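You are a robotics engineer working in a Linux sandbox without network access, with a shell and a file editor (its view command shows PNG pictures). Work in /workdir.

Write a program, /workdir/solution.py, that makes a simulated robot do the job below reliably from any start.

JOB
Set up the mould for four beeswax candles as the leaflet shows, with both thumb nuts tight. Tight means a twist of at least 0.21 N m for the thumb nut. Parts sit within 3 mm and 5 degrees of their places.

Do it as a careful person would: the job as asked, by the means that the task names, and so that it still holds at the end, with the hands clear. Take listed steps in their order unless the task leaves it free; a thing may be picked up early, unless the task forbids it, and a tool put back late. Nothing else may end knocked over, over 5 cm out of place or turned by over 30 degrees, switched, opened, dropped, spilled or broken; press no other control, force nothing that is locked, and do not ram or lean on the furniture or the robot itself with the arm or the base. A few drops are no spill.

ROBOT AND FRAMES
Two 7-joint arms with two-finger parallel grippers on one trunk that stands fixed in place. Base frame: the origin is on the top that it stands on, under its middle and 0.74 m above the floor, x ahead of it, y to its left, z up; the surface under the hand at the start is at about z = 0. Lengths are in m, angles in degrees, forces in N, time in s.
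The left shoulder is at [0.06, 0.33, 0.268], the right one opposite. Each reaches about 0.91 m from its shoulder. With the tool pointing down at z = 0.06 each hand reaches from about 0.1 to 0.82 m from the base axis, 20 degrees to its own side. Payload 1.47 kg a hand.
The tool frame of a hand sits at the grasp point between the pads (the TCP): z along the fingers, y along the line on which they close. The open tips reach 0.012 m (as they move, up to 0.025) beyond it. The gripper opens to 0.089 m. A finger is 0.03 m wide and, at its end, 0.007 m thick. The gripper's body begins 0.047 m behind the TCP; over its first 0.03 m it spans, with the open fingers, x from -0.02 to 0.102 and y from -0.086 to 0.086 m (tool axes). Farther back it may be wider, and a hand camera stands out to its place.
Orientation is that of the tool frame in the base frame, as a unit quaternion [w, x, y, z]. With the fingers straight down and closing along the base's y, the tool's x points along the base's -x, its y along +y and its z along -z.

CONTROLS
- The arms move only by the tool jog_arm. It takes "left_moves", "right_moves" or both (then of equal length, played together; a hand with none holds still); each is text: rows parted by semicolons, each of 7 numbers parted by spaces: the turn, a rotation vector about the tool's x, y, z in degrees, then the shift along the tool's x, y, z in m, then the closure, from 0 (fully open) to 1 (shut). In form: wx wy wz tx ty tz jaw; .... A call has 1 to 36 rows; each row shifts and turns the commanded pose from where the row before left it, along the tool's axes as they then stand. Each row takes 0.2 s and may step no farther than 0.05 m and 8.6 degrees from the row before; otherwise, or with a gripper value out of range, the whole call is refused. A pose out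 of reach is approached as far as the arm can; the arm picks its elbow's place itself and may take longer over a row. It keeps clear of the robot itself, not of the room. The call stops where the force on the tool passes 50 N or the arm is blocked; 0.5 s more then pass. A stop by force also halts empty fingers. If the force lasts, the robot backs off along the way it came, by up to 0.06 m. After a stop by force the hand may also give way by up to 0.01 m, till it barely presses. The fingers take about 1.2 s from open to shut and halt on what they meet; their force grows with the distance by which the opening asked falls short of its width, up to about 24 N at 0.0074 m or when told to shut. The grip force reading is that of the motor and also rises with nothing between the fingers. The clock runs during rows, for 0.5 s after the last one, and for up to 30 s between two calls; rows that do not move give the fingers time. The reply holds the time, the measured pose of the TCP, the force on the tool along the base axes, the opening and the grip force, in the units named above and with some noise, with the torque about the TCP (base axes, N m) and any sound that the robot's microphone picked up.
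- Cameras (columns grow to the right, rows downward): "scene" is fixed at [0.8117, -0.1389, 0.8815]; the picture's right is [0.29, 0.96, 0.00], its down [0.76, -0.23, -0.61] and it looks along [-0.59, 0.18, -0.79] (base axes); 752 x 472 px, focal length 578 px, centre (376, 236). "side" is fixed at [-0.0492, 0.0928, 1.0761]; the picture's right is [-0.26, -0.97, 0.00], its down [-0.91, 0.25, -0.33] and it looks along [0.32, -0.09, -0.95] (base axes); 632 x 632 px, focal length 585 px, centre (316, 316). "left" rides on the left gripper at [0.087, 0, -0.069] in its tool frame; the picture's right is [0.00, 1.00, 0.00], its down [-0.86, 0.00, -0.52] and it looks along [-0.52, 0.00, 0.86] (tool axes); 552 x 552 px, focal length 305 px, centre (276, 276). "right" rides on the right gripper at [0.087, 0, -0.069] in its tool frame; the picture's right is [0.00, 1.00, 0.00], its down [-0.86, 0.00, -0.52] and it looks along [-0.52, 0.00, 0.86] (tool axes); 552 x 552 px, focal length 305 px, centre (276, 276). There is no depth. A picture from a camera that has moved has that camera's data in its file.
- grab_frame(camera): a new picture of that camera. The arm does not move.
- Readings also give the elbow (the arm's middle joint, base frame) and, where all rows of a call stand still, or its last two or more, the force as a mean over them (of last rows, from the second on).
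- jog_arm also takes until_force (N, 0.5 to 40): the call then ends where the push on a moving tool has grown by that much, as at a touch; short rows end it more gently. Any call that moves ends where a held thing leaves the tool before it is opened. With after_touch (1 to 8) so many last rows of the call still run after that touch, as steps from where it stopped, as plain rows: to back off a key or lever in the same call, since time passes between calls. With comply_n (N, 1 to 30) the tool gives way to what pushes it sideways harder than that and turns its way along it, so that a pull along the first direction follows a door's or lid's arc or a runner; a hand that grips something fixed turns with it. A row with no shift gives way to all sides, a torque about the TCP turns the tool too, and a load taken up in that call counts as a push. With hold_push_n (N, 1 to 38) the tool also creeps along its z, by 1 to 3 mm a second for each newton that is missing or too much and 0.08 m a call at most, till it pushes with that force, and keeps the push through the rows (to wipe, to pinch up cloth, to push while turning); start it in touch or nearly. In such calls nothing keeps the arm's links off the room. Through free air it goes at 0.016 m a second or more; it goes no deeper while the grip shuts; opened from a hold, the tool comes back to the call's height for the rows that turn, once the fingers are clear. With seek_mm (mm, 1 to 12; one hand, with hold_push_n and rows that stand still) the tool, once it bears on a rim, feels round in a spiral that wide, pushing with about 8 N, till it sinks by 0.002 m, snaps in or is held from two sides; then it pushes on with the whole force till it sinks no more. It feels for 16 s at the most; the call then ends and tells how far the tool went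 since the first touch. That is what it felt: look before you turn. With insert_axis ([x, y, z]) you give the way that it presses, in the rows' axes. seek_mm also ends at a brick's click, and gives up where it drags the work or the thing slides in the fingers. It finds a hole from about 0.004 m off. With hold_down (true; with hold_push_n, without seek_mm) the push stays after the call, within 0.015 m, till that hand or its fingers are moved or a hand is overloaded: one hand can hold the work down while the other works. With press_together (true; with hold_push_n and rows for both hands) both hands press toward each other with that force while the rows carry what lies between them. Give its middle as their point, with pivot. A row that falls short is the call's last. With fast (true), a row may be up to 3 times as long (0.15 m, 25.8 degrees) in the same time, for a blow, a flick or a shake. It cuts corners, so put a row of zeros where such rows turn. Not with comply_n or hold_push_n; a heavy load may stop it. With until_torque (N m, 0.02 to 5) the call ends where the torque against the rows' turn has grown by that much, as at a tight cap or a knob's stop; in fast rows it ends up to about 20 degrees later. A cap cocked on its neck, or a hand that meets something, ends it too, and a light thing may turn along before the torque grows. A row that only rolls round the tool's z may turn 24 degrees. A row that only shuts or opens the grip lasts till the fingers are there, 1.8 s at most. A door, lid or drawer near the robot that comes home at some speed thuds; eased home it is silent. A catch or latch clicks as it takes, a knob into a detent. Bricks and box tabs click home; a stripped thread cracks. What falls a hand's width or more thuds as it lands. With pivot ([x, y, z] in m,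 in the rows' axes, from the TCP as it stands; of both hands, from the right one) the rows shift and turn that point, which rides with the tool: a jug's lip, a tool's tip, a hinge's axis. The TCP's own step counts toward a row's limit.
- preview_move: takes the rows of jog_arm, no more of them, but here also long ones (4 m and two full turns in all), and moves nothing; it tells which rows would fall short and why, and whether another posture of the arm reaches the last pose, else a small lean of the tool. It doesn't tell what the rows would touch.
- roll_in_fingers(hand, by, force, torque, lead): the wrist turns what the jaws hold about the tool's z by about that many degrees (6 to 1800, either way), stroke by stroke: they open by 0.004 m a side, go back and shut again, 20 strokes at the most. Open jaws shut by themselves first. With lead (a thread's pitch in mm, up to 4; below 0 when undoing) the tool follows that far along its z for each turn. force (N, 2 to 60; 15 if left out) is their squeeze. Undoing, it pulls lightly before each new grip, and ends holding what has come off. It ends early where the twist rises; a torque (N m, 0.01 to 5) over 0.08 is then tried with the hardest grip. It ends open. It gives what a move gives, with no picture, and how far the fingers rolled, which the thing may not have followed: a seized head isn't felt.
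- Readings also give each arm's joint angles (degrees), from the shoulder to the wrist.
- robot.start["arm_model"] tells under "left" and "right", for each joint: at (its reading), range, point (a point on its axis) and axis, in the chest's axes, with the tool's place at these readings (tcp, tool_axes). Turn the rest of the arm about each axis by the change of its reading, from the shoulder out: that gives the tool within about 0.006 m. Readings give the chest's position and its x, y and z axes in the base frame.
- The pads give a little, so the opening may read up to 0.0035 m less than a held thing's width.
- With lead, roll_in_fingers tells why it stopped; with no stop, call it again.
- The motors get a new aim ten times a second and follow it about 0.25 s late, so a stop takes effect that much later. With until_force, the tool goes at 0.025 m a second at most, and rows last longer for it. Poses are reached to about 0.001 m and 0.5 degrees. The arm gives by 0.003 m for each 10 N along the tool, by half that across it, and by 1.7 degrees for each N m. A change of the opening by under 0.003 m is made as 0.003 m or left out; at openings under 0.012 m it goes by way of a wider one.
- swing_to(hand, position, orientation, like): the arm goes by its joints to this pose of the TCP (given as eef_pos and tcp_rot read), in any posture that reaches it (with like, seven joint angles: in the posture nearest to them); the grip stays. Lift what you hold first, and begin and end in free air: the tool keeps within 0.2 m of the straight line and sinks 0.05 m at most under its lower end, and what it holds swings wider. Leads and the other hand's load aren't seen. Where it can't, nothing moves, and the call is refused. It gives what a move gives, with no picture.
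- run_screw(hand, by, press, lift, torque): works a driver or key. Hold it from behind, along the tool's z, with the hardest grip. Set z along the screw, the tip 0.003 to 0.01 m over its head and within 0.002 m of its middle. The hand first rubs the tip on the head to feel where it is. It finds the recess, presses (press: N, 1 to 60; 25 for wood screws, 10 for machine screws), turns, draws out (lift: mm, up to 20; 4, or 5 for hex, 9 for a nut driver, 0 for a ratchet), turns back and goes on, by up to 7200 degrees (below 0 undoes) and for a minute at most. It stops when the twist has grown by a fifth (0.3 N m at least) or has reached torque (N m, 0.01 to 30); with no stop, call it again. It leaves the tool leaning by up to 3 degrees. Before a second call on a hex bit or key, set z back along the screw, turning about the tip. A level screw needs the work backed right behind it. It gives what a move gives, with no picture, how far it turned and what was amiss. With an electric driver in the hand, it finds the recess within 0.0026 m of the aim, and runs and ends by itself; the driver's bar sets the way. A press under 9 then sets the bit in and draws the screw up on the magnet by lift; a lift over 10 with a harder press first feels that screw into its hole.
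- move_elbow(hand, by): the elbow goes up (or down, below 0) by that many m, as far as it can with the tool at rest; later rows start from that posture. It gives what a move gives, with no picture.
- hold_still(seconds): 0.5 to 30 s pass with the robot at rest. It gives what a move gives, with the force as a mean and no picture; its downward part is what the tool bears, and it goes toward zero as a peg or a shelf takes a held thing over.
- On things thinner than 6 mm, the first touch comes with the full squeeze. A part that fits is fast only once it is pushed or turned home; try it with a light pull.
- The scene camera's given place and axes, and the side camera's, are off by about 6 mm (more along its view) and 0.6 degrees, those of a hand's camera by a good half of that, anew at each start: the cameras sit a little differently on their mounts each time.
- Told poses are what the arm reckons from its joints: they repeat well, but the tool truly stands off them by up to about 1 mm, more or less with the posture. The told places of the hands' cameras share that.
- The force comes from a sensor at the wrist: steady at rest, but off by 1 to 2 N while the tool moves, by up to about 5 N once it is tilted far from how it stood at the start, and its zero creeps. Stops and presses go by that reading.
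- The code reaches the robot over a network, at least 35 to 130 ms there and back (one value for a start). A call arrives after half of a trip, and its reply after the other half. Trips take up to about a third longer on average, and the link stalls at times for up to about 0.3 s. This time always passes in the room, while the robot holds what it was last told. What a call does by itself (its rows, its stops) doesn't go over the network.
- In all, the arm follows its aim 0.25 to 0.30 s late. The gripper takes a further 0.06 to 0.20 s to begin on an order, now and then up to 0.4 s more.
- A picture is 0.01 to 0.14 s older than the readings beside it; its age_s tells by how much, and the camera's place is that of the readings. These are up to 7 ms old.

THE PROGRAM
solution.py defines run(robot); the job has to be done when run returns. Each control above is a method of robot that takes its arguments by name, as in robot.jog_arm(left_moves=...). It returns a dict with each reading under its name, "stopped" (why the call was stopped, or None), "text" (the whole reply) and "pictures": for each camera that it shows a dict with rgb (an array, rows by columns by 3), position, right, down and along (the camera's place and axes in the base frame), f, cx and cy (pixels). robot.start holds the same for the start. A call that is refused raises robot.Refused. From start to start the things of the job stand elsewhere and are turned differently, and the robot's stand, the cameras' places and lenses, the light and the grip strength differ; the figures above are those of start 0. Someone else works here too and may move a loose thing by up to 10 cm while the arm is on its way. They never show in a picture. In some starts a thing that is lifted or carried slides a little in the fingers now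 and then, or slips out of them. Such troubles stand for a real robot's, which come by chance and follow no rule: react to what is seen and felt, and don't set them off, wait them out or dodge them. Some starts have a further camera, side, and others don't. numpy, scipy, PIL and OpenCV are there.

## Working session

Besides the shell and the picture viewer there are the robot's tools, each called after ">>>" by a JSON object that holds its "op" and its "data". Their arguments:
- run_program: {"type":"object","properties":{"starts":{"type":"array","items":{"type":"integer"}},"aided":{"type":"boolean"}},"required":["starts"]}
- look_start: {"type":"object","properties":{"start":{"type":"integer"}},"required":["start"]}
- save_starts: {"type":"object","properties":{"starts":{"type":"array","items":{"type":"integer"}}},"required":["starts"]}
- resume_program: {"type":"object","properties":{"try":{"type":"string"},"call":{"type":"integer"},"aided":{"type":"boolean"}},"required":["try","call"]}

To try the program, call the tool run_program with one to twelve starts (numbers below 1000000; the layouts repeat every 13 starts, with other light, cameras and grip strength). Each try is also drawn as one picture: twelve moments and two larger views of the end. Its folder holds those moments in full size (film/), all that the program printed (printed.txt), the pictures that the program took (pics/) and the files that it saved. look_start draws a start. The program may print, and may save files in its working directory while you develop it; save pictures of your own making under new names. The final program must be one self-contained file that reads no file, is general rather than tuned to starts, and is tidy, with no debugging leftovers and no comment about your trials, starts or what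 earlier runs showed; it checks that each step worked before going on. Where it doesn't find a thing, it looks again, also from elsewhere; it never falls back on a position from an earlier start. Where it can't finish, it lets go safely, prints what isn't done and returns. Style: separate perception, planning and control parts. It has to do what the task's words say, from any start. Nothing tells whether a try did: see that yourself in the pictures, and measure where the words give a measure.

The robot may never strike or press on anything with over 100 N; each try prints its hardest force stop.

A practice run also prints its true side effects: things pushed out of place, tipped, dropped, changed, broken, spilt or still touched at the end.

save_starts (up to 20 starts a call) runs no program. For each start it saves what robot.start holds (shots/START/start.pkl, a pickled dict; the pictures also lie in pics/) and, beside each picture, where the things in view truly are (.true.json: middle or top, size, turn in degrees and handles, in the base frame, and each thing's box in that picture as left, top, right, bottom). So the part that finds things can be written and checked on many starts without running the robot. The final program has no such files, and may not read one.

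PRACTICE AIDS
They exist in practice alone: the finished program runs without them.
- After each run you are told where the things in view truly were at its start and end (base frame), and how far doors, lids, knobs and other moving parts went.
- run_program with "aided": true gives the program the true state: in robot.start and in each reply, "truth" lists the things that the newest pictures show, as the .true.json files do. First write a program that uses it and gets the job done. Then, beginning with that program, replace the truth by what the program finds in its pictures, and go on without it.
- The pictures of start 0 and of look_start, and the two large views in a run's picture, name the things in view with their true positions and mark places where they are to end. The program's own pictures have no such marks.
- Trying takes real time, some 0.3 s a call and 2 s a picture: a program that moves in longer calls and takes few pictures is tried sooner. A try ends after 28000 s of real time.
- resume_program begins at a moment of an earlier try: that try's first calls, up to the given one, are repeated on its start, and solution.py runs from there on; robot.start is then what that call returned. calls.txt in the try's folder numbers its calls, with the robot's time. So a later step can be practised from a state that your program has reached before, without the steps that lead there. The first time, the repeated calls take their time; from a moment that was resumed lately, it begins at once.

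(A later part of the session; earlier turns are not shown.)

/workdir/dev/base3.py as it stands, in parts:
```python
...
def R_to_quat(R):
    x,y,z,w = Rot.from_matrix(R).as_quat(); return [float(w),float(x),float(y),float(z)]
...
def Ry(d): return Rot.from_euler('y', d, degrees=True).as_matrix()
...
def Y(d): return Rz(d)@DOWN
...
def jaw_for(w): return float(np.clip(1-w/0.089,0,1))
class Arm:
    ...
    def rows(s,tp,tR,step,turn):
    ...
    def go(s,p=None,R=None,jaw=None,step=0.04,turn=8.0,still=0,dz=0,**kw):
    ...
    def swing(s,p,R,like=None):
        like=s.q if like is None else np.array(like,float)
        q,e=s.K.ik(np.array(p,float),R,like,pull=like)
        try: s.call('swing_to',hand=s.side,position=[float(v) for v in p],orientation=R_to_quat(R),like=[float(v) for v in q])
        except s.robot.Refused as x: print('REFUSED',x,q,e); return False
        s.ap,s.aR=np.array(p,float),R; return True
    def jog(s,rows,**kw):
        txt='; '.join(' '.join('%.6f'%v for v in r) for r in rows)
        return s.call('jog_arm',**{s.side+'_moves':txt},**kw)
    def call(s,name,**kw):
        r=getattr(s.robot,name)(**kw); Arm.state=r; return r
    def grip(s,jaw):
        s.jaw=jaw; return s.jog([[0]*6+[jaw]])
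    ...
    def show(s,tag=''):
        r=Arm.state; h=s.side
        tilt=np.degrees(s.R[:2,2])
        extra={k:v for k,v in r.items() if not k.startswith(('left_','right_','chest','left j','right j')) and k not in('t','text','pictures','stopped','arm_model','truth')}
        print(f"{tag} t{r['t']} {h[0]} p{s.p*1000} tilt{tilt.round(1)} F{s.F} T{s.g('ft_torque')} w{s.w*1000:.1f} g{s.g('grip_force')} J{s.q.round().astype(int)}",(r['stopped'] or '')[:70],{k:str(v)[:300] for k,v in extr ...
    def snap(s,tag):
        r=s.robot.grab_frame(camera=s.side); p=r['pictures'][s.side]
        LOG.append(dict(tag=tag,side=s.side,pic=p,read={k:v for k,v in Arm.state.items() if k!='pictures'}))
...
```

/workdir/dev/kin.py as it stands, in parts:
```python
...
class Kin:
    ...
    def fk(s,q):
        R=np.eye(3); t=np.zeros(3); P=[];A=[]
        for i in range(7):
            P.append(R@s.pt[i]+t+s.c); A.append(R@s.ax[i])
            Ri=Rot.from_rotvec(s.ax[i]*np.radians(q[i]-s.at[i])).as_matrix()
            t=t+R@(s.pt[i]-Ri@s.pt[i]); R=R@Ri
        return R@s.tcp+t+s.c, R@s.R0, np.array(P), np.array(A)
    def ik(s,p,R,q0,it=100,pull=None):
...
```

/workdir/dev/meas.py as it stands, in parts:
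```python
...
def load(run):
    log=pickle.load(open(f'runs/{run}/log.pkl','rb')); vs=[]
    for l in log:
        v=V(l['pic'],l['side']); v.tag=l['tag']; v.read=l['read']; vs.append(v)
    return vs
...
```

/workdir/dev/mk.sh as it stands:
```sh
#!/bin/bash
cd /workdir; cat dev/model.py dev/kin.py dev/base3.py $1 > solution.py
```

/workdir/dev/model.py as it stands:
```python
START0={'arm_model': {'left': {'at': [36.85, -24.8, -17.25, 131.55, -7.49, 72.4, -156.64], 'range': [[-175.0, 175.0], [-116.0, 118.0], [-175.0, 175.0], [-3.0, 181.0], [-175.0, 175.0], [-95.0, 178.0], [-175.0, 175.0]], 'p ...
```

```bash
cd /workdir; python3 - <<'E'
s=open('dev/base3.py').read()
s=s.replace("    def jog(s,rows,**kw):","""    def preview(s,poses):
        p,R=s.ap,s.aR; rows=[]
        for tp,tR in poses:
            tp=np.array(tp,float); rows.append(list(np.degrees(Rot.from_matrix(R.T@tR).as_rotvec()))+list(R.T@(tp-p))+[s.jaw]); p,R=tp,tR
        r=s.robot.preview_move(**{s.side+'_moves':'; '.join(' '.join('%.6f'%v for v in r) for r in rows)})
        return r
    def jog(s,rows,**kw):""")
open('dev/base3.py','w').write(s)
E
cat > dev/t7.py <<'E'
FOOT=np.array([0.2186,0.0237]); FY=-91.85
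def fp(s,z): return np.r_[FOOT+s*np.array([np.cos(np.radians(FY)),np.sin(np.radians(FY))]),z]
def main(robot):
    L=Arm(robot,'left'); R=Arm(robot,'right')
    R.swing([0.12,-0.70,0.35],Y(-90),[-80,-10,0,120,0,70,-170]); R.show('park')
    L.swing([0.25,-0.1,0.25],Y(120),[70,10,0,110,0,60,20]); L.show('swing')
    for T in ([0.2067,-0.2891],[0.19,-0.31],[0.18,-0.34],[0.18,-0.2],[0.28,-0.34]):
        for yaw in (60,90,120,150,180,210):
            r=L.preview([([*T,0.22],Y(yaw)),([*T,0.088],Y(yaw))])
            print(T,yaw,r['text'][:400])
    print({k:v for k,v in r.items() if k!='text'})
    for k,(T,s,gy) in enumerate(zip([[0.2143,-0.1896],[0.294,-0.1956],[0.2865,-0.2951],[0.2067,-0.2891]],(-0.072,-0.024,0.024,0.072),(90,90,90,170))):
        yaw=FY+180
        if not L.swing([*T,0.2],Y(gy),[75,10,0,110,0,60,-15+gy-90]): return
        L.show('over')
        L.go([*T,0.13],jaw=jaw_for(0.06),still=2); L.snap('tube_pre')
        L.go([*T,0.088],step=0.02); L.grip(1); L.show('grip')
        L.go(dz=0.135); L.show('lift')
        L.swing(fp(s,0.223),Y(yaw),[65,-10,0,140,0,60,-25]); L.go(fp(s,0.115),still=2); L.show('above'); L.snap('tube_above')
        L.go(fp(s,0.09),step=0.004,until_force=5); L.show('touch')
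        L.grip(jaw_for(0.06)); L.go(dz=0.1,still=2); L.snap('tube_done')
E
dev/mk.sh dev/t7.py; cat dev/last.sh
```

```text
#!/bin/bash
d=$(ls -d /workdir/runs/* | tail -1); echo $d; cut -c1-${1:-230} $d/printed.txt
```

>>> {"op": "run_program", "data": {"starts": [0]}}

```text
start 0: the program ran to its end; ended at 62 s after 72 calls; force stops 0; side effects: none; picture: runs/008_start0/film.png
truly, at the start (base frame, m): mould foot middle [0.219, 0.024, 0.063], turned -92.0 degrees; mould tube middle [0.214, -0.189, 0.048], turned -94.0 degrees; wick pin middle [0.365, -0.177, 0.065], turned -94.0 degrees; mould tube middle [0.207, -0.289, 0.048], turned -94.0 degrees; wick pin middle [0.362, -0.226, 0.065], turned -94.0 degrees; mould tube middle [0.294, -0.195, 0.048], turned -94.0 degrees; wick pin middle [0.357, -0.276, 0.065], turned -94.0 degrees; mould tube middle [0.287, -0.295, 0.048], turned -94.0 degrees; wick pin middle [0.354, -0.326, 0.065], turned -94.0 degrees; pouring pan middle [0.343, 0.335, 0.025], turned -82.0 degrees; wick bar middle [0.272, 0.324, 0.021], turned -82.0 degrees; thumb nut middle [0.205, 0.365, 0.015], turned -82.0 degrees; thumb nut middle [0.22, 0.266, 0.015], turned -82.0 degrees; mould pan board middle [0.284, 0.326, 0.008], turned -82.0 degrees; mould leaflet middle [0.579, 0.02, 0.133], turned -83.0 degrees; mould tube board middle [0.275, -0.244, 0.027], turned -94.0 degrees
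truly, at the end (base frame, m): mould foot middle [0.219, 0.024, 0.063], turned -92.0 degrees; mould tube middle [0.221, 0.095, 0.056], turned -96.0 degrees; wick pin middle [0.365, -0.177, 0.065], turned -94.0 degrees; mould tube middle [0.207, -0.289, 0.048], turned -94.0 degrees; wick pin middle [0.362, -0.226, 0.065], turned -94.0 degrees; mould tube middle [0.22, 0.047, 0.056], turned -96.0 degrees; wick pin middle [0.357, -0.276, 0.065], turned -94.0 degrees; mould tube middle [0.218, -0.001, 0.056], turned -96.0 degrees; wick pin middle [0.354, -0.326, 0.065], turned -94.0 degrees; pouring pan middle [0.343, 0.335, 0.025], turned -82.0 degrees; wick bar middle [0.272, 0.324, 0.021], turned -82.0 degrees; thumb nut middle [0.205, 0.365, 0.015], turned -82.0 degrees; thumb nut middle [0.22, 0.266, 0.015], turned -82.0 degrees; mould tube board middle [0.275, -0.244, 0.027], turned -94.0 degrees; mould leaflet middle [0.579, 0.02, 0.133], turned -83.0 degrees; mould pan board middle [0.284, 0.326, 0.008], turned -82.0 degrees
t': 'row 1 (row 1: the arm is stretched; short by 0.012 m and 4.0 degrees; another posture of the arm reaches the last pose)', 'pictures': {}}
over t11.4 l p[ 213.9 -190.   199.9] tilt[ 0.2 -0. ] F[0.4 0.4 0.3] T[-0.07  0.06  0.  ] w88.8 g0.0 J[ 71  15   2 103  -1  62 -16]  
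grip t15.6 l p[ 214.3 -189.5   87.8] tilt[-0.  -0.2] F[ 0.1 -0.1  0.4] T[0.01 0.04 0.  ] w39.6 g23.8 J[ 70  24   3 110  -2  46 -15]  
lift t16.9 l p[ 213.6 -188.9  223. ] tilt[-0.2  0. ] F[-0.1  0.  -1.2] T[ 0.   -0.02  0.01] w39.6 g24.0 J[ 69  14   5 100  -1  66 -16]  
above t20.6 l p[220.7  96.5 114.5] tilt[-0.2  0. ] F[ 0.   0.4 -0.8] T[-0.06 -0.01  0.  ] w39.6 g23.8 J[ 61 -27  -6 163  -4  44 -33]  
touch t22.7 l p[221.3  95.   95.5] tilt[-0.2  0. ] F[0.  0.4 0. ] T[-0.03  0.01  0.01] w39.6 g24.0 J[ 61 -23  -6 164  -4  40 -34] stopped in row 7 (left hand): the force on the tool changed by as much 
over t28.5 l p[ 294.5 -195.1  200. ] tilt[ 0.3 -0.2] F[ 0.4  0.3 -0.1] T[-0.05  0.05  0.  ] w60.1 g0.0 J[ 68  21  -3  94   1  65 -25]  
grip t33.9 l p[ 294.4 -195.6   88.5] tilt[-0.1  0.1] F[0.  0.1 0.6] T[-0.01 -0.11  0.  ] w40.0 g23.3 J[ 69  29  -3 101   2  50 -26]  
lift t35.3 l p[ 294.2 -195.6  223.1] tilt[-0.2  0. ] F[ 0.1 -0.1 -0.7] T[0.01 0.01 0.  ] w40.0 g23.3 J[ 68  21  -2  91   1  69 -25]  
above t38.8 l p[218.9  47.9 115.4] tilt[-0.  -0.2] F[ 0.1  0.3 -0.7] T[-0.05  0.02  0.  ] w40.0 g23.4 J[ 62 -18  -2 156  -1  42 -31]  
touch t41.0 l p[219.9  46.8  96.2] tilt[-0.  -0.2] F[-0.4  0.7  1.1] T[-0.03 -0.04  0.01] w40.0 g23.0 J[ 62 -15  -2 157  -1  38 -31] stopped in row 7 (left hand): the force on the tool changed by as much 
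over t46.5 l p[ 286.  -295.5  199.7] tilt[-0.2  0. ] F[ 0.   0.5 -0.3] T[-0.07 -0.01  0.  ] w60.1 g0.0 J[ 69  43   2  60  -1  77 -19]  
grip t51.3 l p[ 286.9 -295.3   87.7] tilt[-0.1 -0.1] F[0.1 0.  0.5] T[-0.01  0.    0.  ] w39.6 g23.4 J[ 68  47   2  71  -2  62 -19]  
lift t52.9 l p[ 286.5 -295.2  223.5] tilt[-0.2  0. ] F[ 0.3  0.3 -0.6] T[-0.04  0.03  0.  ] w39.6 g23.8 J[ 68  43   3  56  -2  81 -19]  
above t56.9 l p[218.1   0.  114.8] tilt[ 0.1 -0.1] F[-0.1  0.8 -0.6] T[-0.12 -0.02  0.  ] w39.6 g22.8 J[ 62  -9   2 148   0  42 -28]  
touch t59.3 l p[218.8  -1.3  95.6] tilt[ 0.1 -0.1] F[-0.4  0.4  0.4] T[-0.06 -0.09  0.  ] w39.6 g23.5 J[ 62  -6   2 148   0  38 -28] stopped in row 7 (left hand): the force on the tool changed by as much 
REFUSED it found no way there; nothing moved [76.4752 34.9156  0.2798 72.9654 -0.1654 72.126  66.7553] 5.400297108744823e-08
```

```bash
cd /workdir; dev/last.sh 260 | head -36
```

```text
/workdir/runs/008_start0
park t3.5 r p[ 119.5 -700.6  349.5] tilt[0. 0.] F[-0.1  0.  -0.3] T[ 0.01 -0.02  0.  ] w88.8 g0.1 J[ -81  -20    0  117    0   83 -171]  
swing t7.5 l p[ 249.8 -100.   249.9] tilt[-0.   0.2] F[-0.1  0.5  0.1] T[-0.07 -0.01  0.  ] w88.8 g0.1 J[ 61  -1   5 114   0  67   6]  
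[0.2067, -0.2891] 60 left hand would fall short: row 1, 2 (row 1: the arm would meet the other arm; short by 0.074 m and 22.0 degrees; no clear posture reaches the last pose from here; it does with the tool turned by [-13.0, 8.0, 0.0] degrees about the base ax
[0.2067, -0.2891] 90 left hand would fall short: row 1, 2 (row 1: the arm would meet the other arm; short by 0.066 m and 11.0 degrees; no clear posture reaches the last pose from here; it does with the tool turned by [-15.0, 0.0, 0.0] degrees about the base ax
[0.2067, -0.2891] 120 left hand would fall short: row 1, 2 (row 1: the arm would meet the other arm; short by 0.09 m and 0.0 degrees; no clear posture reaches the last pose from here; it does with the tool turned by [-8.0, 13.0, 0.0] degrees about the base axe
[0.2067, -0.2891] 150 left hand would fall short: row 1, 2 (row 1: the arm would meet the other arm; short by 0.103 m and 16.0 degrees; no clear posture reaches the last pose from here; it does with the tool turned by [-13.0, 8.0, 0.0] degrees about the base a
[0.2067, -0.2891] 180 left hand would fall short: row 1, 2 (row 1: the arm would meet the other arm; short by 0.103 m and 32.0 degrees; no clear posture reaches the last pose from here; it does with the tool turned by [-15.0, 0.0, 0.0] degrees about the base a
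[0.2067, -0.2891] 210 left hand would fall short: row 1, 2 (row 1: the arm would meet the other arm; short by 0.069 m and 32.0 degrees; no clear posture reaches the last pose from here; it does with the tool turned by [-14.0, 4.0, 0.0] degrees about the base a
[0.19, -0.31] 60 left hand would fall short: row 1, 2 (row 1: the arm would meet the other arm; short by 0.098 m and 27.0 degrees; no clear posture reaches the last pose from here; it does with the tool turned by [-8.0, 29.0, 0.0] degrees about the base axes)
[0.19, -0.31] 90 left hand would fall short: row 1, 2 (row 1: the arm would meet the other arm; short by 0.094 m and 13.0 degrees; no clear posture reaches the last pose from here; it does with the tool turned by [-21.0, 21.0, 0.0] degrees about the base axes)
[0.19, -0.31] 120 left hand would fall short: row 1, 2 (row 1: the arm would meet the other arm; short by 0.114 m and 0.0 degrees; no clear posture reaches the last pose from here; it does with the tool turned by [-15.0, 26.0, 0.0] degrees about the base axes)
[0.19, -0.31] 150 left hand would fall short: row 1, 2 (row 1: the arm would meet the other arm; short by 0.127 m and 17.0 degrees; no clear posture reaches the last pose from here; it does with the tool turned by [-26.0, 15.0, 0.0] degrees about the base axes
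[0.19, -0.31] 180 left hand would fall short: row 1, 2 (row 1: the arm would meet the other arm; short by 0.13 m and 35.0 degrees; no clear posture reaches the last pose from here; it does with the tool turned by [-30.0, 0.0, 0.0] degrees about the base axes)
[0.19, -0.31] 210 left hand would fall short: row 1, 2 (row 1: the arm would meet the other arm; short by 0.125 m and 51.0 degrees; no clear posture reaches the last pose from here; it does with the tool turned by [-29.0, 8.0, 0.0] degrees about the base axes)
[0.18, -0.34] 60 left hand would fall short: row 1, 2 (row 1: the arm would meet the other arm; short by 0.127 m and 31.0 degrees; no clear posture reaches the last pose from here)
[0.18, -0.34] 90 left hand would fall short: row 1, 2 (row 1: the arm would meet the other arm; short by 0.126 m and 15.0 degrees; no clear posture reaches the last pose from here)
[0.18, -0.34] 120 left hand would fall short: row 1, 2 (row 1: the arm would meet the other arm; short by 0.147 m and 0.0 degrees; no clear posture reaches the last pose from here)
[0.18, -0.34] 150 left hand would fall short: row 1, 2 (row 1: the arm would meet the other arm; short by 0.157 m and 19.0 degrees; no clear posture reaches the last pose from here)
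[0.18, -0.34] 180 left hand would fall short: row 1, 2 (row 1: the arm would meet the other arm; short by 0.162 m and 38.0 degrees; no clear posture reaches the last pose from here; it does with the tool turned by [-21.0, 21.0, 0.0] degrees about the base axes
[0.18, -0.34] 210 left hand would fall short: row 1, 2 (row 1: the arm would meet the other arm; short by 0.161 m and 58.0 degrees; no clear posture reaches the last pose from here)
[0.18, -0.2] 60 left hand would fall short: row 1, 2 (row 1: the arm would meet the other arm; short by 0.052 m and 25.0 degrees; no clear posture reaches the last pose from here; it does with the tool turned by [-8.0, -13.0, 0.0] degrees about the base axes)
[0.18, -0.2] 90 left hand would fall short: row 1, 2 (row 1: the arm would meet the other arm; short by 0.03 m and 7.0 degrees; no clear posture reaches the last pose from here; it does with the tool turned by [-11.0, -11.0, 0.0] degrees about the base axes)
[0.18, -0.2] 120 left hand would fall short: row 1, 2 (row 1: the arm would meet the other arm; short by 0.014 m and 0.0 degrees; no clear posture reaches the last pose from here; it does with the tool turned by [-13.0, -8.0, 0.0] degrees about the base axes)
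[0.18, -0.2] 150 left hand would fall short: row 1, 2 (row 1: the arm would meet the other arm; short by 0.026 m and 6.0 degrees; no clear posture reaches the last pose from here; it does with the tool turned by [-8.0, -13.0, 0.0] degrees about the base axes)
[0.18, -0.2] 180 left hand would fall short: row 1, 2 (row 1: the arm would meet the other arm; short by 0.031 m and 15.0 degrees; no clear posture reaches the last pose from here; it does with the tool turned by [-11.0, -11.0, 0.0] degrees about the base axes
[0.18, -0.2] 210 left hand would fall short: row 1, 2 (row 1: the arm would meet the other arm; short by 0.017 m and 12.0 degrees; no clear posture reaches the last pose from here; it does with the tool turned by [-13.0, -8.0, 0.0] degrees about the base axes)
[0.28, -0.34] 60 left hand would fall short: row 1 (row 1: the arm is stretched; short by 0.012 m and 3.0 degrees; another posture of the arm reaches the last pose)
[0.28, -0.34] 90 left hand would fall short: row 1, 2 (row 1: the arm would meet the other arm; short by 0.098 m and 12.0 degrees; another posture of the arm reaches the last pose)
[0.28, -0.34] 120 left hand would fall short: row 1, 2 (row 1: the arm would meet the other arm; short by 0.108 m and 0.0 degrees; another posture of the arm reaches the last pose)
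[0.28, -0.34] 150 left hand would fall short: row 1 (row 1: the arm is stretched; short by 0.012 m and 1.0 degrees; another posture of the arm reaches the last pose)
[0.28, -0.34] 180 left hand would fall short: row 1 (row 1: the arm is stretched; short by 0.011 m and 3.0 degrees; another posture of the arm reaches the last pose)
[0.28, -0.34] 210 left hand would fall short: row 1 (row 1: the arm is stretched; short by 0.012 m and 4.0 degrees; another posture of the arm reaches the last pose)
{'stopped': None, 'left hand would fall short': 'row 1 (row 1: the arm is stretched; short by 0.012 m and 4.0 degrees; another posture of the arm reaches the last pose)', 'pictures': {}}
over t11.4 l p[ 213.9 -190.   199.9] tilt[ 0.2 -0. ] F[0.4 0.4 0.3] T[-0.07  0.06  0.  ] w88.8 g0.0 J[ 71  15   2 103  -1  62 -16]  
grip t15.6 l p[ 214.3 -189.5   87.8] tilt[-0.  -0.2] F[ 0.1 -0.1  0.4] T[0.01 0.04 0.  ] w39.6 g23.8 J[ 70  24   3 110  -2  46 -15]  
```

View /workdir/runs/008_start0/film.png

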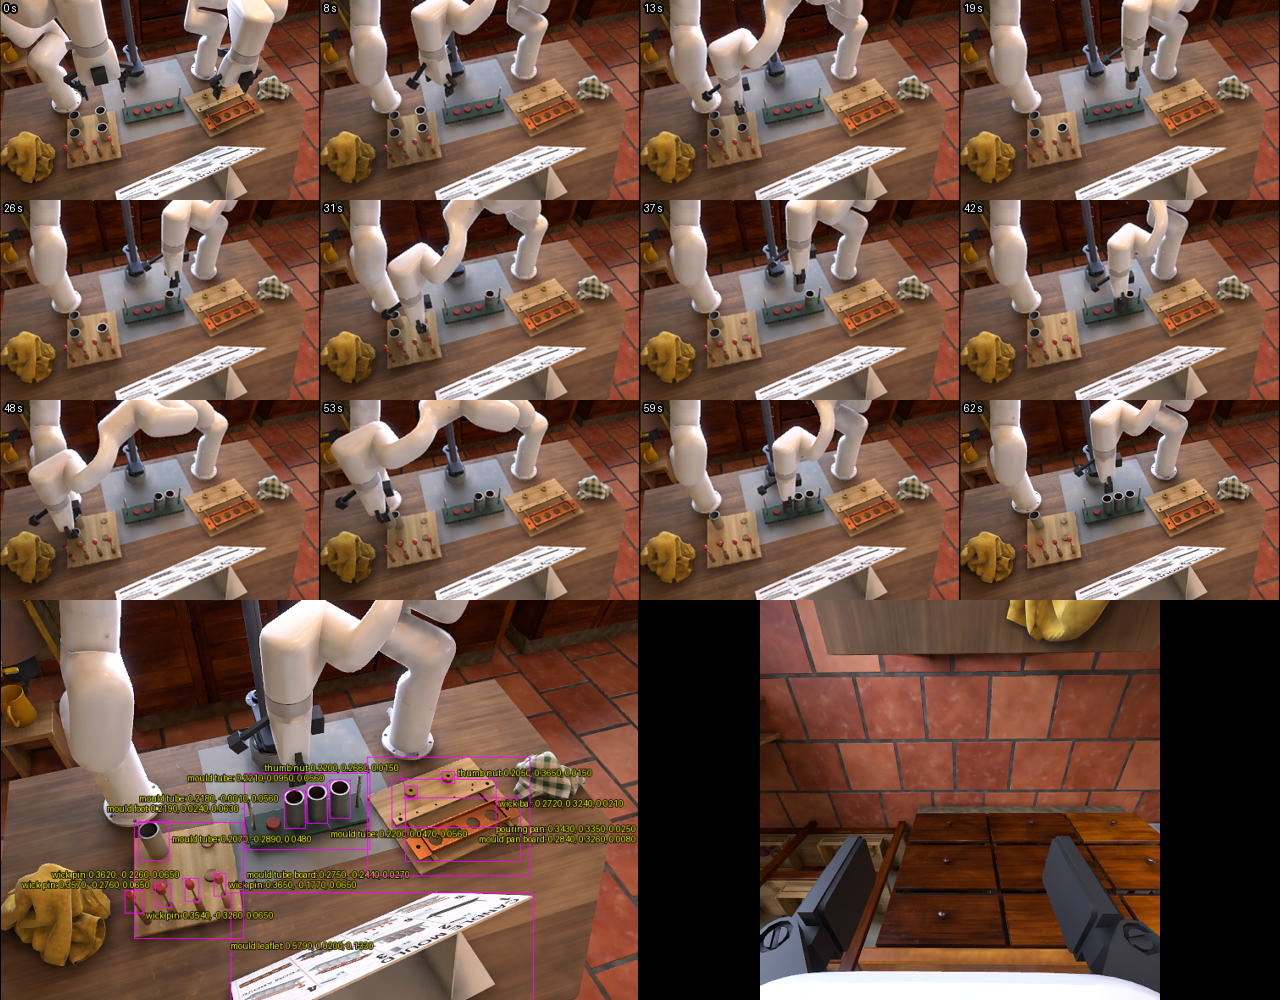

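```bash
cd /workdir; cat > dev/k3.py <<'E'
import sys; sys.path.insert(0,'dev')
exec(open('dev/model.py').read()); exec(open('dev/kin.py').read()); exec(open('dev/base3.py').read())
K=Kin(START0,'right')
for r in (0.12,0.14,0.16,0.18,0.2,0.23):
  for z in (0.035,0.088,0.2):
    out=[]
    for lean in (0,10,20,30):
        p=np.array([0.06+r,-0.33,z]); R=Ry(lean)@Y(-170)
        like=np.array([0,-20,0,160,0,50,0.])
        q,e=K.ik(p,R,like,pull=like)
        out.append('%d: J2 %4.0f J4 %4.0f J6 %4.0f e%.0f'%(lean,q[1],q[3],q[5],e*1000))
    print(r,z,' | '.join(out))
print((Ry(20)@Y(-170))[:,2])
E
python3 dev/k3.py; python3 - <<'E'
import json,glob
for i in range(13):
    t=json.load(open(f'/workdir/shots/{i}/pics/000_scene.true.json'))['things']
    t2=json.load(open(f'/workdir/shots/{i}/pics/000_side.true.json'))['things']
    d={}
    for x in t+t2: d[(x['name'],tuple(x['centre']))]=x
    import numpy as np
    rt=sorted(round(float(np.hypot(c[0]-0.06,c[1]+0.33)),3) for n,c in d if n=='mould tube')
    rn=sorted(round(float(np.hypot(c[0]-0.06,c[1]-0.33)),3) for n,c in d if n=='thumb nut')
    rb=[round(float(np.hypot(c[0]-0.06,c[1]-0.33)),3) for n,c in d if n=='wick bar']
    f=[(c[:2],x['yaw']) for (n,c),x in d.items() if n=='mould foot']
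    print(i,rt,rn,rb,f)
E
```

```text
0.12 0.035 0: J2 -116 J4  181 J6  107 e140 | 10: J2  -61 J4  181 J6   60 e104 | 20: J2  -33 J4  181 J6   52 e0 | 30: J2  -18 J4  172 J6   55 e0
0.12 0.088 0: J2 -112 J4  181 J6   99 e109 | 10: J2  -69 J4  181 J6   75 e36 | 20: J2  -47 J4  177 J6   70 e0 | 30: J2  -31 J4  170 J6   71 e0
0.12 0.2 0: J2  -87 J4  171 J6   95 e0 | 10: J2  -71 J4  167 J6   94 e0 | 20: J2  -57 J4  162 J6   95 e0 | 30: J2  -45 J4  157 J6   97 e0
0.14 0.035 0: J2 -116 J4  181 J6  100 e170 | 10: J2  -44 J4  181 J6   48 e55 | 20: J2  -26 J4  177 J6   49 e0 | 30: J2  -13 J4  169 J6   55 e0
0.14 0.088 0: J2  -89 J4  181 J6   79 e89 | 10: J2  -58 J4  181 J6   67 e4 | 20: J2  -40 J4  174 J6   66 e0 | 30: J2  -26 J4  166 J6   70 e0
0.14 0.2 0: J2  -80 J4  170 J6   90 e0 | 10: J2  -65 J4  165 J6   90 e0 | 20: J2  -52 J4  160 J6   92 e0 | 30: J2  -39 J4  155 J6   95 e0
0.16 0.035 0: J2  -65 J4  181 J6   52 e133 | 10: J2  -34 J4  181 J6   42 e9 | 20: J2  -21 J4  173 J6   48 e0 | 30: J2   -9 J4  165 J6   55 e0
0.16 0.088 0: J2  -71 J4  181 J6   65 e58 | 10: J2  -49 J4  178 J6   61 e0 | 20: J2  -34 J4  170 J6   64 e0 | 30: J2  -21 J4  163 J6   68 e0
0.16 0.2 0: J2  -73 J4  169 J6   84 e0 | 10: J2  -59 J4  163 J6   86 e0 | 20: J2  -46 J4  157 J6   89 e0 | 30: J2  -34 J4  152 J6   93 e0
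0.18 0.035 0: J2  -42 J4  181 J6   35 e72 | 10: J2  -27 J4  178 J6   39 e0 | 20: J2  -16 J4  169 J6   47 e0 | 30: J2   -6 J4  161 J6   55 e0
0.18 0.088 0: J2  -58 J4  181 J6   55 e23 | 10: J2  -41 J4  175 J6   57 e0 | 20: J2  -28 J4  167 J6   61 e0 | 30: J2  -16 J4  159 J6   68 e0
0.18 0.2 0: J2  -66 J4  167 J6   79 e0 | 10: J2  -53 J4  161 J6   82 e0 | 20: J2  -41 J4  154 J6   86 e0 | 30: J2  -30 J4  149 J6   91 e0
0.2 0.035 0: J2  -32 J4  181 J6   29 e22 | 10: J2  -21 J4  174 J6   37 e0 | 20: J2  -12 J4  165 J6   46 e0 | 30: J2   -2 J4  157 J6   55 e0
0.2 0.088 0: J2  -49 J4  180 J6   49 e0 | 10: J2  -35 J4  171 J6   54 e0 | 20: J2  -23 J4  163 J6   60 e0 | 30: J2  -12 J4  155 J6   67 e0
0.2 0.2 0: J2  -60 J4  165 J6   75 e0 | 10: J2  -47 J4  158 J6   79 e0 | 20: J2  -36 J4  152 J6   84 e0 | 30: J2  -25 J4  145 J6   90 e0
0.23 0.035 0: J2  -22 J4  177 J6   25 e0 | 10: J2  -14 J4  168 J6   36 e0 | 20: J2   -6 J4  160 J6   46 e0 | 30: J2    2 J4  151 J6   57 e0
0.23 0.088 0: J2  -37 J4  174 J6   43 e0 | 10: J2  -27 J4  166 J6   51 e0 | 20: J2  -16 J4  158 J6   59 e0 | 30: J2   -7 J4  149 J6   67 e0
0.23 0.2 0: J2  -51 J4  161 J6   70 e0 | 10: J2  -40 J4  154 J6   76 e0 | 20: J2  -29 J4  147 J6   82 e0 | 30: J2  -19 J4  140 J6   89 e0
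[-0.342   0.     -0.9397]
0 [0.153, 0.209, 0.23, 0.27] [0.149, 0.172] [0.212] [((0.219, 0.024), -92.0)]
1 [0.149, 0.209, 0.225, 0.268] [0.147, 0.164] [0.207] [((0.228, 0.031), -93.0)]
2 [0.156, 0.211, 0.233, 0.273] [0.159, 0.171] [0.217] [((0.224, 0.02), -93.0)]
3 [0.167, 0.219, 0.244, 0.282] [0.152, 0.154] [0.204] [((0.215, 0.025), -100.0)]
4 [0.16, 0.204, 0.239, 0.27] [0.147, 0.153] [0.201] [((0.202, 0.024), -90.0)]
5 [0.156, 0.211, 0.233, 0.273] [0.145, 0.146] [0.196] [((0.204, 0.029), -91.0)]
6 [0.159, 0.216, 0.236, 0.278] [0.147, 0.153] [0.201] [((0.208, 0.029), -98.0)]
7 [0.156, 0.211, 0.233, 0.273] [0.148, 0.157] [0.204] [((0.217, 0.025), -87.0)]
8 [0.156, 0.211, 0.233, 0.273] [0.152, 0.162] [0.208] [((0.217, 0.024), -89.0)]
9 [0.156, 0.211, 0.233, 0.273] [0.147, 0.163] [0.207] [((0.23, 0.023), -81.0)]
10 [0.156, 0.211, 0.233, 0.273] [0.153, 0.163] [0.21] [((0.229, 0.02), -92.0)]
11 [0.164, 0.208, 0.243, 0.274] [0.147, 0.153] [0.201] [((0.218, 0.033), -90.0)]
12 [0.156, 0.211, 0.233, 0.273] [0.15, 0.165] [0.21] [((0.215, 0.019), -86.0)]
```

```bash
cd /workdir; cat > dev/k4.py <<'E'
import sys; sys.path.insert(0,'dev')
exec(open('dev/model.py').read()); exec(open('dev/kin.py').read()); exec(open('dev/base3.py').read())
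K=Kin(START0,'left')
rng=np.random.default_rng(0)
for T in ([0.205,0.365,0.035],[0.26,0.33,0.04]):
    sols=[]
    for i in range(150):
        q0=rng.uniform(K.lim[:,0],K.lim[:,1]); q0[3]=rng.uniform(140,180)
        q,e=K.ik(np.array(T),Y(180),q0,it=60)
        if e<1e-4 and q[3]<179:
            p,R,P,A=K.fk(q); sols.append((P[3],P[5],q))
    sols.sort(key=lambda s:-s[0][2])
    print(T,len(sols))
    for s in sols[:22]: print(s[0].round(2),s[1].round(2),s[2].round())
E
python3 dev/k4.py
```

```text
[0.205, 0.365, 0.035] 30
[0.07 0.34 0.56] [0.28 0.37 0.28] [-175.    7.  164.  163.  175.  -24.  174.]
[0.07 0.35 0.56] [0.28 0.37 0.28] [-171.    7.  161.  163.  174.  -24.  175.]
[0.07 0.36 0.56] [0.28 0.36 0.28] [  29.   -9.  -36.  164.  167.  -24. -175.]
[0.08 0.31 0.56] [0.27 0.41 0.28] [ 121.    9. -142.  164. -166.  -24.  146.]
[0.09 0.3  0.56] [0.26 0.41 0.28] [ 112.   11. -134.  164. -161.  -25.  139.]
[0.07 0.38 0.56] [0.28 0.34 0.28] [  47.  -13.  -50.  165.  156.  -25. -160.]
[0.07 0.38 0.56] [0.28 0.34 0.28] [-131.   13.  129.  165.  156.  -25. -159.]
[0.1  0.26 0.55] [0.24 0.43 0.28] [ -87.  -19.   58.  167. -145.  -28.  117.]
[0.12 0.23 0.54] [0.22 0.44 0.28] [ -96.  -27.   62.  169. -133.  -33.  102.]
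[0.06 0.45 0.54] [0.25 0.3  0.28] [  69.  -28.  -63.  169.  132.  -34. -128.]
[0.12 0.22 0.54] [0.22 0.44 0.28] [ -97.  -29.   63.  170. -131.  -34.   99.]
[0.14 0.19 0.52] [0.21 0.44 0.28] [  78.   35. -114.  171. -124.  -39.   91.]
[0.15 0.17 0.5 ] [0.2  0.44 0.28] [-105.  -41.   69.  172. -119.  -44.   86.]
[0.18 0.14 0.46] [0.19 0.44 0.28] [-109.  -51.   73.  174. -112.  -53.   79.]
[0.19 0.13 0.45] [0.19 0.44 0.28] [-110.  -55.   74.  174. -110.  -57.   77.]
[0.09 0.61 0.38] [0.22 0.29 0.28] [-94.  70. 101. 176. 103. -71. -98.]
[0.09 0.61 0.37] [0.22 0.29 0.28] [-94.  71. 101. 176. 102. -72. -98.]
[0.1  0.61 0.37] [0.22 0.29 0.28] [-93.  72. 101. 176. 102. -73. -98.]
[0.1  0.62 0.33] [0.21 0.29 0.28] [-92.  79.  98. 176.  99. -80. -96.]
[0.23 0.09 0.32] [0.18 0.44 0.28] [ 65.  81. -98. 176. -98. -82.  69.]
[0.1  0.62 0.31] [0.21 0.29 0.28] [ 88. -84. -83. 176.  97. -84. -96.]
[0.1  0.62 0.29] [0.21 0.29 0.28] [ 89. -87. -84. 176.  96. -87. -95.]
[0.26, 0.33, 0.04] 48
[0.12 0.35 0.56] [0.33 0.31 0.29] [  97.   -6.  -93.  154.  167.  -27. -164.]
[0.12 0.3  0.56] [0.33 0.35 0.29] [  83.    7.  -89.  154. -165.  -27.  161.]
[0.12 0.39 0.55] [0.32 0.29 0.29] [ -85.   13.   95.  155.  152.  -29. -145.]
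[0.12 0.27 0.55] [0.32 0.38 0.29] [  85.   14.  -96.  156. -150.  -29.  142.]
[0.12 0.23 0.54] [0.3  0.39 0.29] [  84.   23.  -99.  158. -136.  -33.  126.]
[0.14 0.49 0.51] [0.28 0.26 0.29] [  99.  -37.  -80.  161.  121.  -43. -108.]
[-0.07  0.18  0.49] [0.2  0.29 0.29] [-36. -45.  58. 179.  57.  46. -35.]
[-0.07  0.49  0.48] [0.2  0.38 0.29] [-141.   48.  119.  178.  -60.   49.   37.]
[-0.07  0.17  0.48] [0.2  0.28 0.29] [-39. -48.  61. 178.  60.  49. -37.]
[0.15 0.52 0.48] [0.28 0.26 0.29] [ -80.   45.   99.  163.  115.  -50. -102.]
[-0.07  0.16  0.48] [0.2  0.28 0.29] [-39. -49.  62. 178.  61.  50. -37.]
[-0.07  0.16  0.48] [0.2  0.28 0.29] [-40. -49.  62. 178.  61.  50. -37.]
[-0.07  0.5   0.48] [0.2  0.38 0.29] [-140.   49.  118.  178.  -61.   50.   38.]
[0.15 0.13 0.47] [0.27 0.4  0.29] [-101.  -48.   81.  163. -113.  -53.  100.]
[-0.07  0.15  0.47] [0.2  0.28 0.29] [-42. -52.  65. 178.  63.  53. -39.]
[-0.07  0.14  0.45] [0.2  0.28 0.29] [-43. -55.  68. 177.  66.  56. -41.]
[-0.07  0.52  0.45] [0.2  0.38 0.29] [-136.   55.  112.  177.  -66.   56.   41.]
[0.16 0.11 0.44] [0.27 0.41 0.29] [-102.  -57.   82.  164. -108.  -60.   96.]
[-0.07  0.54  0.44] [0.2  0.38 0.29] [-134.   59.  110.  177.  -69.   60.   42.]
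[-0.07  0.54  0.43] [0.2  0.38 0.29] [-134.   59.  109.  177.  -69.   60.   43.]
[-0.07  0.12  0.43] [0.2  0.28 0.29] [ 134.   60. -109.  177.   69.   61.  -43.]
[0.17 0.57 0.41] [0.27 0.25 0.29] [-77.  62.  98. 164. 106. -65. -94.]
```

```bash
cd /workdir; cat > dev/k5.py <<'E'
import sys; sys.path.insert(0,'dev')
exec(open('dev/model.py').read()); exec(open('dev/kin.py').read()); exec(open('dev/base3.py').read())
path=[[0,-25,0,120,0,85,-90],[0,-25,0,110,50,40,-90],[0,-25,0,110,100,-10,-90],[0,-25,0,120,140,-50,-90],[15,-25,-15,130,160,-65,-90]]
for side in ('left','right'):
  K=Kin(START0,side)
  for q in path:
    p,R,P,A=K.fk(np.array(q,float)); print(side,q,p.round(2),'x',R[:,0].round(2),'z',R[:,2].round(2),'elbow',P[3].round(2),'wrist',P[5].round(2))
K=Kin(START0,'left')
for T,yaw in (([0.205,0.365,0.035],180),([0.205,0.365,0.035],-140),([0.205,0.365,0.2],-140),([0.26,0.33,0.04],-90),([0.34,0.33,0.04],-90),([0.34,0.33,0.25],-90),([0.22,0.02,0.25],-90),([0.22,0.02,0.12],-90),([0.22,0.138,0.13],-90),([0.22,-0.09,0.13],-90),([0.22,-0.09,0.25],-90),([0.22,0.02,0.25],90),([0.22,0.02,0.25],180),([0.22,0.02,0.25],0)):
    az=np.degrees(np.arctan2(T[1]-0.33,T[0]-0.06)); rel=(yaw-az+180)%360-180
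    like=np.array([15-az,0,-30,150,155,-35,rel]); 
    q,e=K.ik(np.array(T),Y(yaw),like,pull=like); p,R,P,A=K.fk(q); print(T,yaw,q.round(),round(e,4),P[3].round(2),round(rel))
E
python3 dev/k5.py
```

```text
left [0, -25, 0, 120, 0, 85, -90] [0.41 0.33 0.36] x [ 0. -1. -0.] z [ 0.  0. -1.] elbow [-0.02  0.33  0.56] wrist [0.33 0.33 0.6 ]
left [0, -25, 0, 110, 50, 40, -90] [0.56 0.25 0.62] x [-0.07 -0.64  0.76] z [ 0.8  -0.49 -0.34] elbow [-0.02  0.33  0.56] wrist [0.32 0.33 0.66]
left [0, -25, 0, 110, 100, -10, -90] [0.55 0.45 0.66] x [-0.09  0.17  0.98] z [0.98 0.17 0.06] elbow [-0.02  0.33  0.56] wrist [0.32 0.33 0.66]
left [0, -25, 0, 120, 140, -50, -90] [0.42 0.48 0.41] x [0.06 0.77 0.64] z [ 0.59  0.49 -0.64] elbow [-0.02  0.33  0.56] wrist [0.33 0.33 0.6 ]
left [15, -25, -15, 130, 160, -65, -90] [0.31 0.41 0.29] x [0.12 0.97 0.22] z [ 0.18  0.2  -0.96] elbow [-0.01  0.36  0.55] wrist [0.34 0.35 0.54]
right [0, -25, 0, 120, 0, 85, -90] [ 0.41 -0.33  0.36] x [0. 1. 0.] z [-0.  0. -1.] elbow [-0.02 -0.33  0.56] wrist [ 0.33 -0.33  0.6 ]
right [0, -25, 0, 110, 50, 40, -90] [ 0.56 -0.25  0.62] x [-0.07  0.64  0.76] z [ 0.8   0.49 -0.34] elbow [-0.02 -0.33  0.56] wrist [ 0.32 -0.33  0.66]
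right [0, -25, 0, 110, 100, -10, -90] [ 0.55 -0.45  0.66] x [-0.09 -0.17  0.98] z [ 0.98 -0.17  0.06] elbow [-0.02 -0.33  0.56] wrist [ 0.32 -0.33  0.66]
right [0, -25, 0, 120, 140, -50, -90] [ 0.42 -0.48  0.41] x [ 0.06 -0.77  0.64] z [ 0.59 -0.49 -0.64] elbow [-0.02 -0.33  0.56] wrist [ 0.33 -0.33  0.6 ]
right [15, -25, -15, 130, 160, -65, -90] [ 0.31 -0.41  0.29] x [ 0.12 -0.97  0.22] z [ 0.18 -0.2  -0.96] elbow [-0.01 -0.36  0.55] wrist [ 0.34 -0.35  0.54]
[0.205, 0.365, 0.035] 180 [  9.  -7. -20. 163. 174. -24. 175.] 0.0015 [0.07 0.35 0.56] 166
[0.205, 0.365, 0.035] -140 [  10.   -7.  -21.  163.  173.  -24. -144.] 0.0 [0.07 0.35 0.56] -154
[0.205, 0.365, 0.2] -140 [   5.  -33.  -11.  151.  173.  -62. -141.] 0.0 [-0.06  0.35  0.54] -154
[0.26, 0.33, 0.04] -90 [ 21.   1. -21. 153. 175. -26. -91.] 0.0338 [0.12 0.33 0.56] -90
[0.34, 0.33, 0.04] -90 [ -2.  13.   3. 137. 175. -31. -89.] 0.0258 [0.18 0.33 0.54] -90
[0.34, 0.33, 0.25] -90 [ 26.  -9. -23. 122. 175. -66. -85.] 0.0092 [0.07 0.35 0.56] -90
[0.22, 0.02, 0.25] -90 [ 78.   5. -17. 107. 175. -68. -29.] 0.0464 [0.09 0.26 0.55] -27
[0.22, 0.02, 0.12] -90 [ 64.  14.  -1. 119. 175. -48. -28.] 0.038 [0.11 0.22 0.54] -27
[0.22, 0.138, 0.13] -90 [ 76.  -5. -24. 140. 175. -45. -36.] 0.0136 [0.09 0.31 0.56] -40
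[0.22, -0.09, 0.13] -90 [ 65.  31.   6.  92. 175. -58. -18.] 0.0103 [0.14 0.15 0.49] -21
[0.22, -0.09, 0.25] -90 [ 66.  26.   5.  79. 175. -75. -19.] 0.0216 [0.13 0.17 0.51] -21
[0.22, 0.02, 0.25] 90 [ 78.   5. -17. 107. 175. -68. 151.] 0.0464 [0.09 0.26 0.55] 153
[0.22, 0.02, 0.25] 180 [  78.    5.  -17.  107.  175.  -68. -119.] 0.0464 [0.09 0.26 0.55] -117
[0.22, 0.02, 0.25] 0 [ 78.   5. -17. 107. 175. -68.  61.] 0.0464 [0.09 0.26 0.55] 63
```

```bash
cd /workdir; python3 - <<'E'
s=open('dev/kin.py').read()
if 'def ikf' not in s:
    s+='''
    def ikf(s,p,R,side,j5=155.):
        m=1 if side=='left' else -1
        az=m*np.degrees(np.arctan2(p[1]-0.33*m,p[0]-0.06)); yaw=m*np.degrees(np.arctan2(-R[1,0],-R[0,0]))
        q=np.array([35-az,-10,-40,140,j5,-40,(yaw-az+20+180)%360-180]); free=[0,1,2,3,5,6]
        for k in range(60):
            cp,cR,P,A=s.fk(q)
            e=np.r_[p-cp, 0.3*Rot.from_matrix(R@cR.T).as_rotvec()]
            if np.linalg.norm(e)<1e-5: break
            J=np.vstack([np.cross(A,cp-P).T,0.3*A.T])[:,free]
            dq=np.degrees(np.linalg.solve(J.T@J+1e-5*np.eye(6),J.T@e))
            q[free]+=dq*min(1,12/np.abs(dq).max())
        q[6]=(q[6]+180)%360-180
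        return q,np.linalg.norm(e)
'''
open('dev/kin.py','w').write(s)
E
cat > dev/k6.py <<'E'
import sys; sys.path.insert(0,'dev')
exec(open('dev/model.py').read()); exec(open('dev/kin.py').read()); exec(open('dev/base3.py').read())
K=Kin(START0,'left')
for j5 in (155,165):
 for T,yaw in (([0.205,0.365,0.035],180),([0.205,0.365,0.035],-140),([0.205,0.365,0.2],-140),([0.26,0.33,0.04],-90),([0.34,0.33,0.04],-90),([0.34,0.33,0.25],-90),([0.22,0.02,0.25],-90),([0.22,0.02,0.12],-90),([0.22,0.138,0.13],-90),([0.22,-0.09,0.13],-90),([0.22,-0.09,0.25],-90),([0.22,0.02,0.25],90),([0.22,0.02,0.25],180),([0.22,0.02,0.25],0)):
    q,e=K.ikf(np.array(T),Y(yaw),'left',j5); p,R,P,A=K.fk(q); print(T,yaw,q.round(),round(e,4),P[3].round(2))
E
python3 dev/k6.py
```

```text
[0.205, 0.365, 0.035] 180 [  49.  -14.  -51.  165.  155.  -26. -158.] 0.0 [0.07 0.38 0.56]
[0.205, 0.365, 0.035] -140 [  49.  -13.  -51.  165.  155.  -26. -118.] 0.0 [0.07 0.38 0.56]
[0.205, 0.365, 0.2] -140 [  48.  -46.  -33.  154.  155.  -69. -107.] 0.0 [-0.04  0.48  0.5 ]
[0.26, 0.33, 0.04] -90 [ 95. -12. -86. 155. 155. -28. -58.] 0.0 [0.12 0.38 0.56]
[0.34, 0.33, 0.04] -90 [ 138.  -17. -130.  138.  155.  -33.  -62.] 0.0 [0.18 0.38 0.54]
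[0.34, 0.33, 0.25] -90 [ 83. -27. -62. 124. 155. -71. -58.] 0.0 [0.09 0.45 0.54]
[0.22, 0.02, 0.25] -90 [174. -24. -92. 109. 155. -72.  -1.] 0.0 [0.18 0.29 0.54]
[0.22, 0.02, 0.12] -90 [ 194.  -22. -120.  120.  155.  -51.   -2.] 0.0 [0.18 0.25 0.53]
[0.22, 0.138, 0.13] -90 [132. -20. -70. 141. 155. -49.  -9.] 0.0 [0.15 0.36 0.55]
[0.22, -0.09, 0.13] -90 [ 223.  -35. -141.   93.  155.  -61.   -0.] 0.0 [0.19 0.17 0.48]
[0.22, -0.09, 0.25] -90 [ 218.  -33. -130.   80.  155.  -78.   -1.] 0.0 [0.18 0.18 0.5 ]
[0.22, 0.02, 0.25] 90 [174. -24. -92. 109. 155. -72. 179.] 0.0 [0.18 0.29 0.54]
[0.22, 0.02, 0.25] 180 [174. -24. -92. 109. 155. -72. -91.] 0.0 [0.18 0.29 0.54]
[0.22, 0.02, 0.25] 0 [174. -24. -92. 109. 155. -72.  89.] 0.0 [0.18 0.29 0.54]
[0.205, 0.365, 0.035] 180 [  33.  -10.  -39.  164.  165.  -24. -172.] 0.0 [0.07 0.36 0.56]
[0.205, 0.365, 0.035] -140 [  33.  -10.  -40.  164.  165.  -24. -132.] 0.0 [0.07 0.36 0.56]
[0.205, 0.365, 0.2] -140 [  25.  -37.  -23.  152.  165.  -64. -127.] 0.0 [-0.06  0.41  0.53]
[0.26, 0.33, 0.04] -90 [ 97.  -7. -91. 154. 165. -27. -71.] 0.0 [0.12 0.36 0.56]
[0.34, 0.33, 0.04] -90 [ 152.  -14. -147.  137.  165.  -31.  -73.] 0.0 [0.18 0.36 0.54]
[0.34, 0.33, 0.25] -90 [ 68. -17. -56. 123. 165. -68. -71.] 0.0 [0.08 0.4  0.56]
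[0.22, 0.02, 0.25] -90 [ 178.  -14. -105.  108.  165.  -69.  -11.] 0.0 [0.15 0.28 0.55]
[0.22, 0.02, 0.12] -90 [ 208.  -17. -138.  119.  165.  -49.  -12.] 0.0 [0.15 0.24 0.54]
[0.22, 0.138, 0.13] -90 [121. -12. -63. 140. 165. -46. -21.] 0.0 [0.12 0.34 0.56]
[0.22, -0.09, 0.13] -90 [ 233.  -32. -156.   92.  165.  -59.   -8.] 0.0 [0.16 0.16 0.49]
[0.22, -0.09, 0.25] -90 [ 229.  -28. -148.   80.  165.  -76.   -9.] 0.0 [0.16 0.18 0.5 ]
[0.22, 0.02, 0.25] 90 [ 178.  -14. -105.  108.  165.  -69.  169.] 0.0 [0.15 0.28 0.55]
[0.22, 0.02, 0.25] 180 [ 178.  -14. -105.  108.  165.  -69. -101.] 0.0 [0.15 0.28 0.55]
[0.22, 0.02, 0.25] 0 [ 178.  -14. -105.  108.  165.  -69.   79.] 0.0 [0.15 0.28 0.55]
```

```bash
cd /workdir; sed -i 's/q=np.array(\[35-az,-10,-40,140,j5,-40,(yaw-az+20+180)%360-180\])/q=np.array([-60-az,18,70,135,j5,-45,(yaw-az+20+180)%360-180])/' dev/kin.py; python3 dev/k6.py | head -14; python3 - <<'E'
s=open('/workdir/dev/base3.py').read()
s=s.replace("    def preview(s,poses):","""    def to(s,p,R,j5=155.):
        q,e=s.K.ikf(np.array(p,float),R,s.side,j5)
        try: s.call('swing_to',hand=s.side,position=[float(v) for v in p],orientation=R_to_quat(R),like=[float(v) for v in q])
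        except s.robot.Refused as x: print('REFUSED',x,q,e); return False
        s.ap,s.aR=np.array(p,float),R; return True
    def toq(s,q):
        p,R,_,_=s.K.fk(np.array(q,float))
        try: s.call('swing_to',hand=s.side,position=[float(v) for v in p],orientation=R_to_quat(R),like=[float(v) for v in q])
        except s.robot.Refused as x: print('REFUSED',x,q); return False
        s.ap,s.aR=p,R; return True
    def flip(s):
        for q in FLIP: s.toq(q); s.show('flip')
    def preview(s,poses):""")
s=s.replace("LOG=[]","LOG=[]\nFLIP=[[0,-25,0,120,0,85,-90],[-20,-10,25,110,50,35,-80],[-40,5,50,105,100,-15,-70],[-60,15,70,110,135,-55,-60],[-97,27,110,118,155,-78,-58]]")
open('/workdir/dev/base3.py','w').write(s)
E
python3 - <<'E'
import os; os.chdir('/workdir')
exec(open('dev/model.py').read()); exec(open('dev/kin.py').read()); exec(open('dev/base3.py').read())
K=Kin(START0,'left')
for q in FLIP:
    p,R,P,A=K.fk(np.array(q,float)); print(q,p.round(2),'x',R[:,0].round(2),'z',R[:,2].round(2),'elbow',P[3].round(2),'wrist',P[5].round(2))
E
grep -n "" runs/008_start0/calls.txt | tail -4
```

```text
[0.205, 0.365, 0.035] 180 [-131.   14.  129.  165.  155.  -26. -158.] 0.0 [0.07 0.38 0.56]
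[0.205, 0.365, 0.035] -140 [-131.   14.  129.  165.  155.  -26. -118.] 0.0 [0.07 0.38 0.56]
[0.205, 0.365, 0.2] -140 [-132.   46.  147.  154.  155.  -69. -107.] 0.0 [-0.04  0.48  0.5 ]
[0.26, 0.33, 0.04] -90 [-85.  12.  94. 155. 155. -28. -58.] 0.0 [0.12 0.38 0.56]
[0.34, 0.33, 0.04] -90 [-42.  17.  50. 138. 155. -33. -62.] 0.0 [0.18 0.38 0.54]
[0.34, 0.33, 0.25] -90 [-97.  27. 118. 124. 155. -71. -58.] 0.0 [0.09 0.45 0.54]
[0.22, 0.02, 0.25] -90 [ -6.  24.  88. 109. 155. -72.  -1.] 0.0 [0.18 0.29 0.54]
[0.22, 0.02, 0.12] -90 [ 14.  22.  60. 120. 155. -51.  -2.] 0.0 [0.18 0.25 0.53]
[0.22, 0.138, 0.13] -90 [-48.  20. 110. 141. 155. -49.  -9.] 0.0 [0.15 0.36 0.55]
[0.22, -0.09, 0.13] -90 [ 43.  35.  39.  93. 155. -61.  -0.] 0.0 [0.19 0.17 0.48]
[0.22, -0.09, 0.25] -90 [ 38.  33.  50.  80. 155. -78.  -1.] 0.0 [0.18 0.18 0.5 ]
[0.22, 0.02, 0.25] 90 [ -6.  24.  88. 109. 155. -72. 179.] 0.0 [0.18 0.29 0.54]
[0.22, 0.02, 0.25] 180 [ -6.  24.  88. 109. 155. -72. -91.] 0.0 [0.18 0.29 0.54]
[0.22, 0.02, 0.25] 0 [ -6.  24.  88. 109. 155. -72.  89.] 0.0 [0.18 0.29 0.54]
[0, -25, 0, 120, 0, 85, -90] [0.41 0.33 0.36] x [ 0. -1. -0.] z [ 0.  0. -1.] elbow [-0.02  0.33  0.56] wrist [0.33 0.33 0.6 ]
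[-20, -10, 25, 110, 50, 35, -80] [0.64 0.21 0.48] x [ 0.21 -0.6   0.77] z [ 0.7  -0.46 -0.55] elbow [0.06 0.31 0.56] wrist [0.41 0.28 0.58]
[-40, 5, 50, 105, 100, -15, -70] [0.69 0.37 0.42] x [0.28 0.5  0.82] z [ 0.93  0.07 -0.36] elbow [0.13 0.34 0.56] wrist [0.48 0.27 0.52]
[-60, 15, 70, 110, 135, -55, -60] [0.5  0.43 0.25] x [-0.04  0.94  0.33] z [ 0.33  0.33 -0.89] elbow [0.15 0.39 0.55] wrist [0.48 0.31 0.47]
[-97, 27, 110, 118, 155, -78, -58] [0.34 0.38 0.27] x [-0.16  0.99  0.02] z [-0.08  0.01 -1.  ] elbow [0.09 0.45 0.54] wrist [0.43 0.35 0.51]
68:68 59.3 s jog_arm
69:69 60.5 s jog_arm
70:70 62.1 s jog_arm
71:71 62.2 s grab_frame
```

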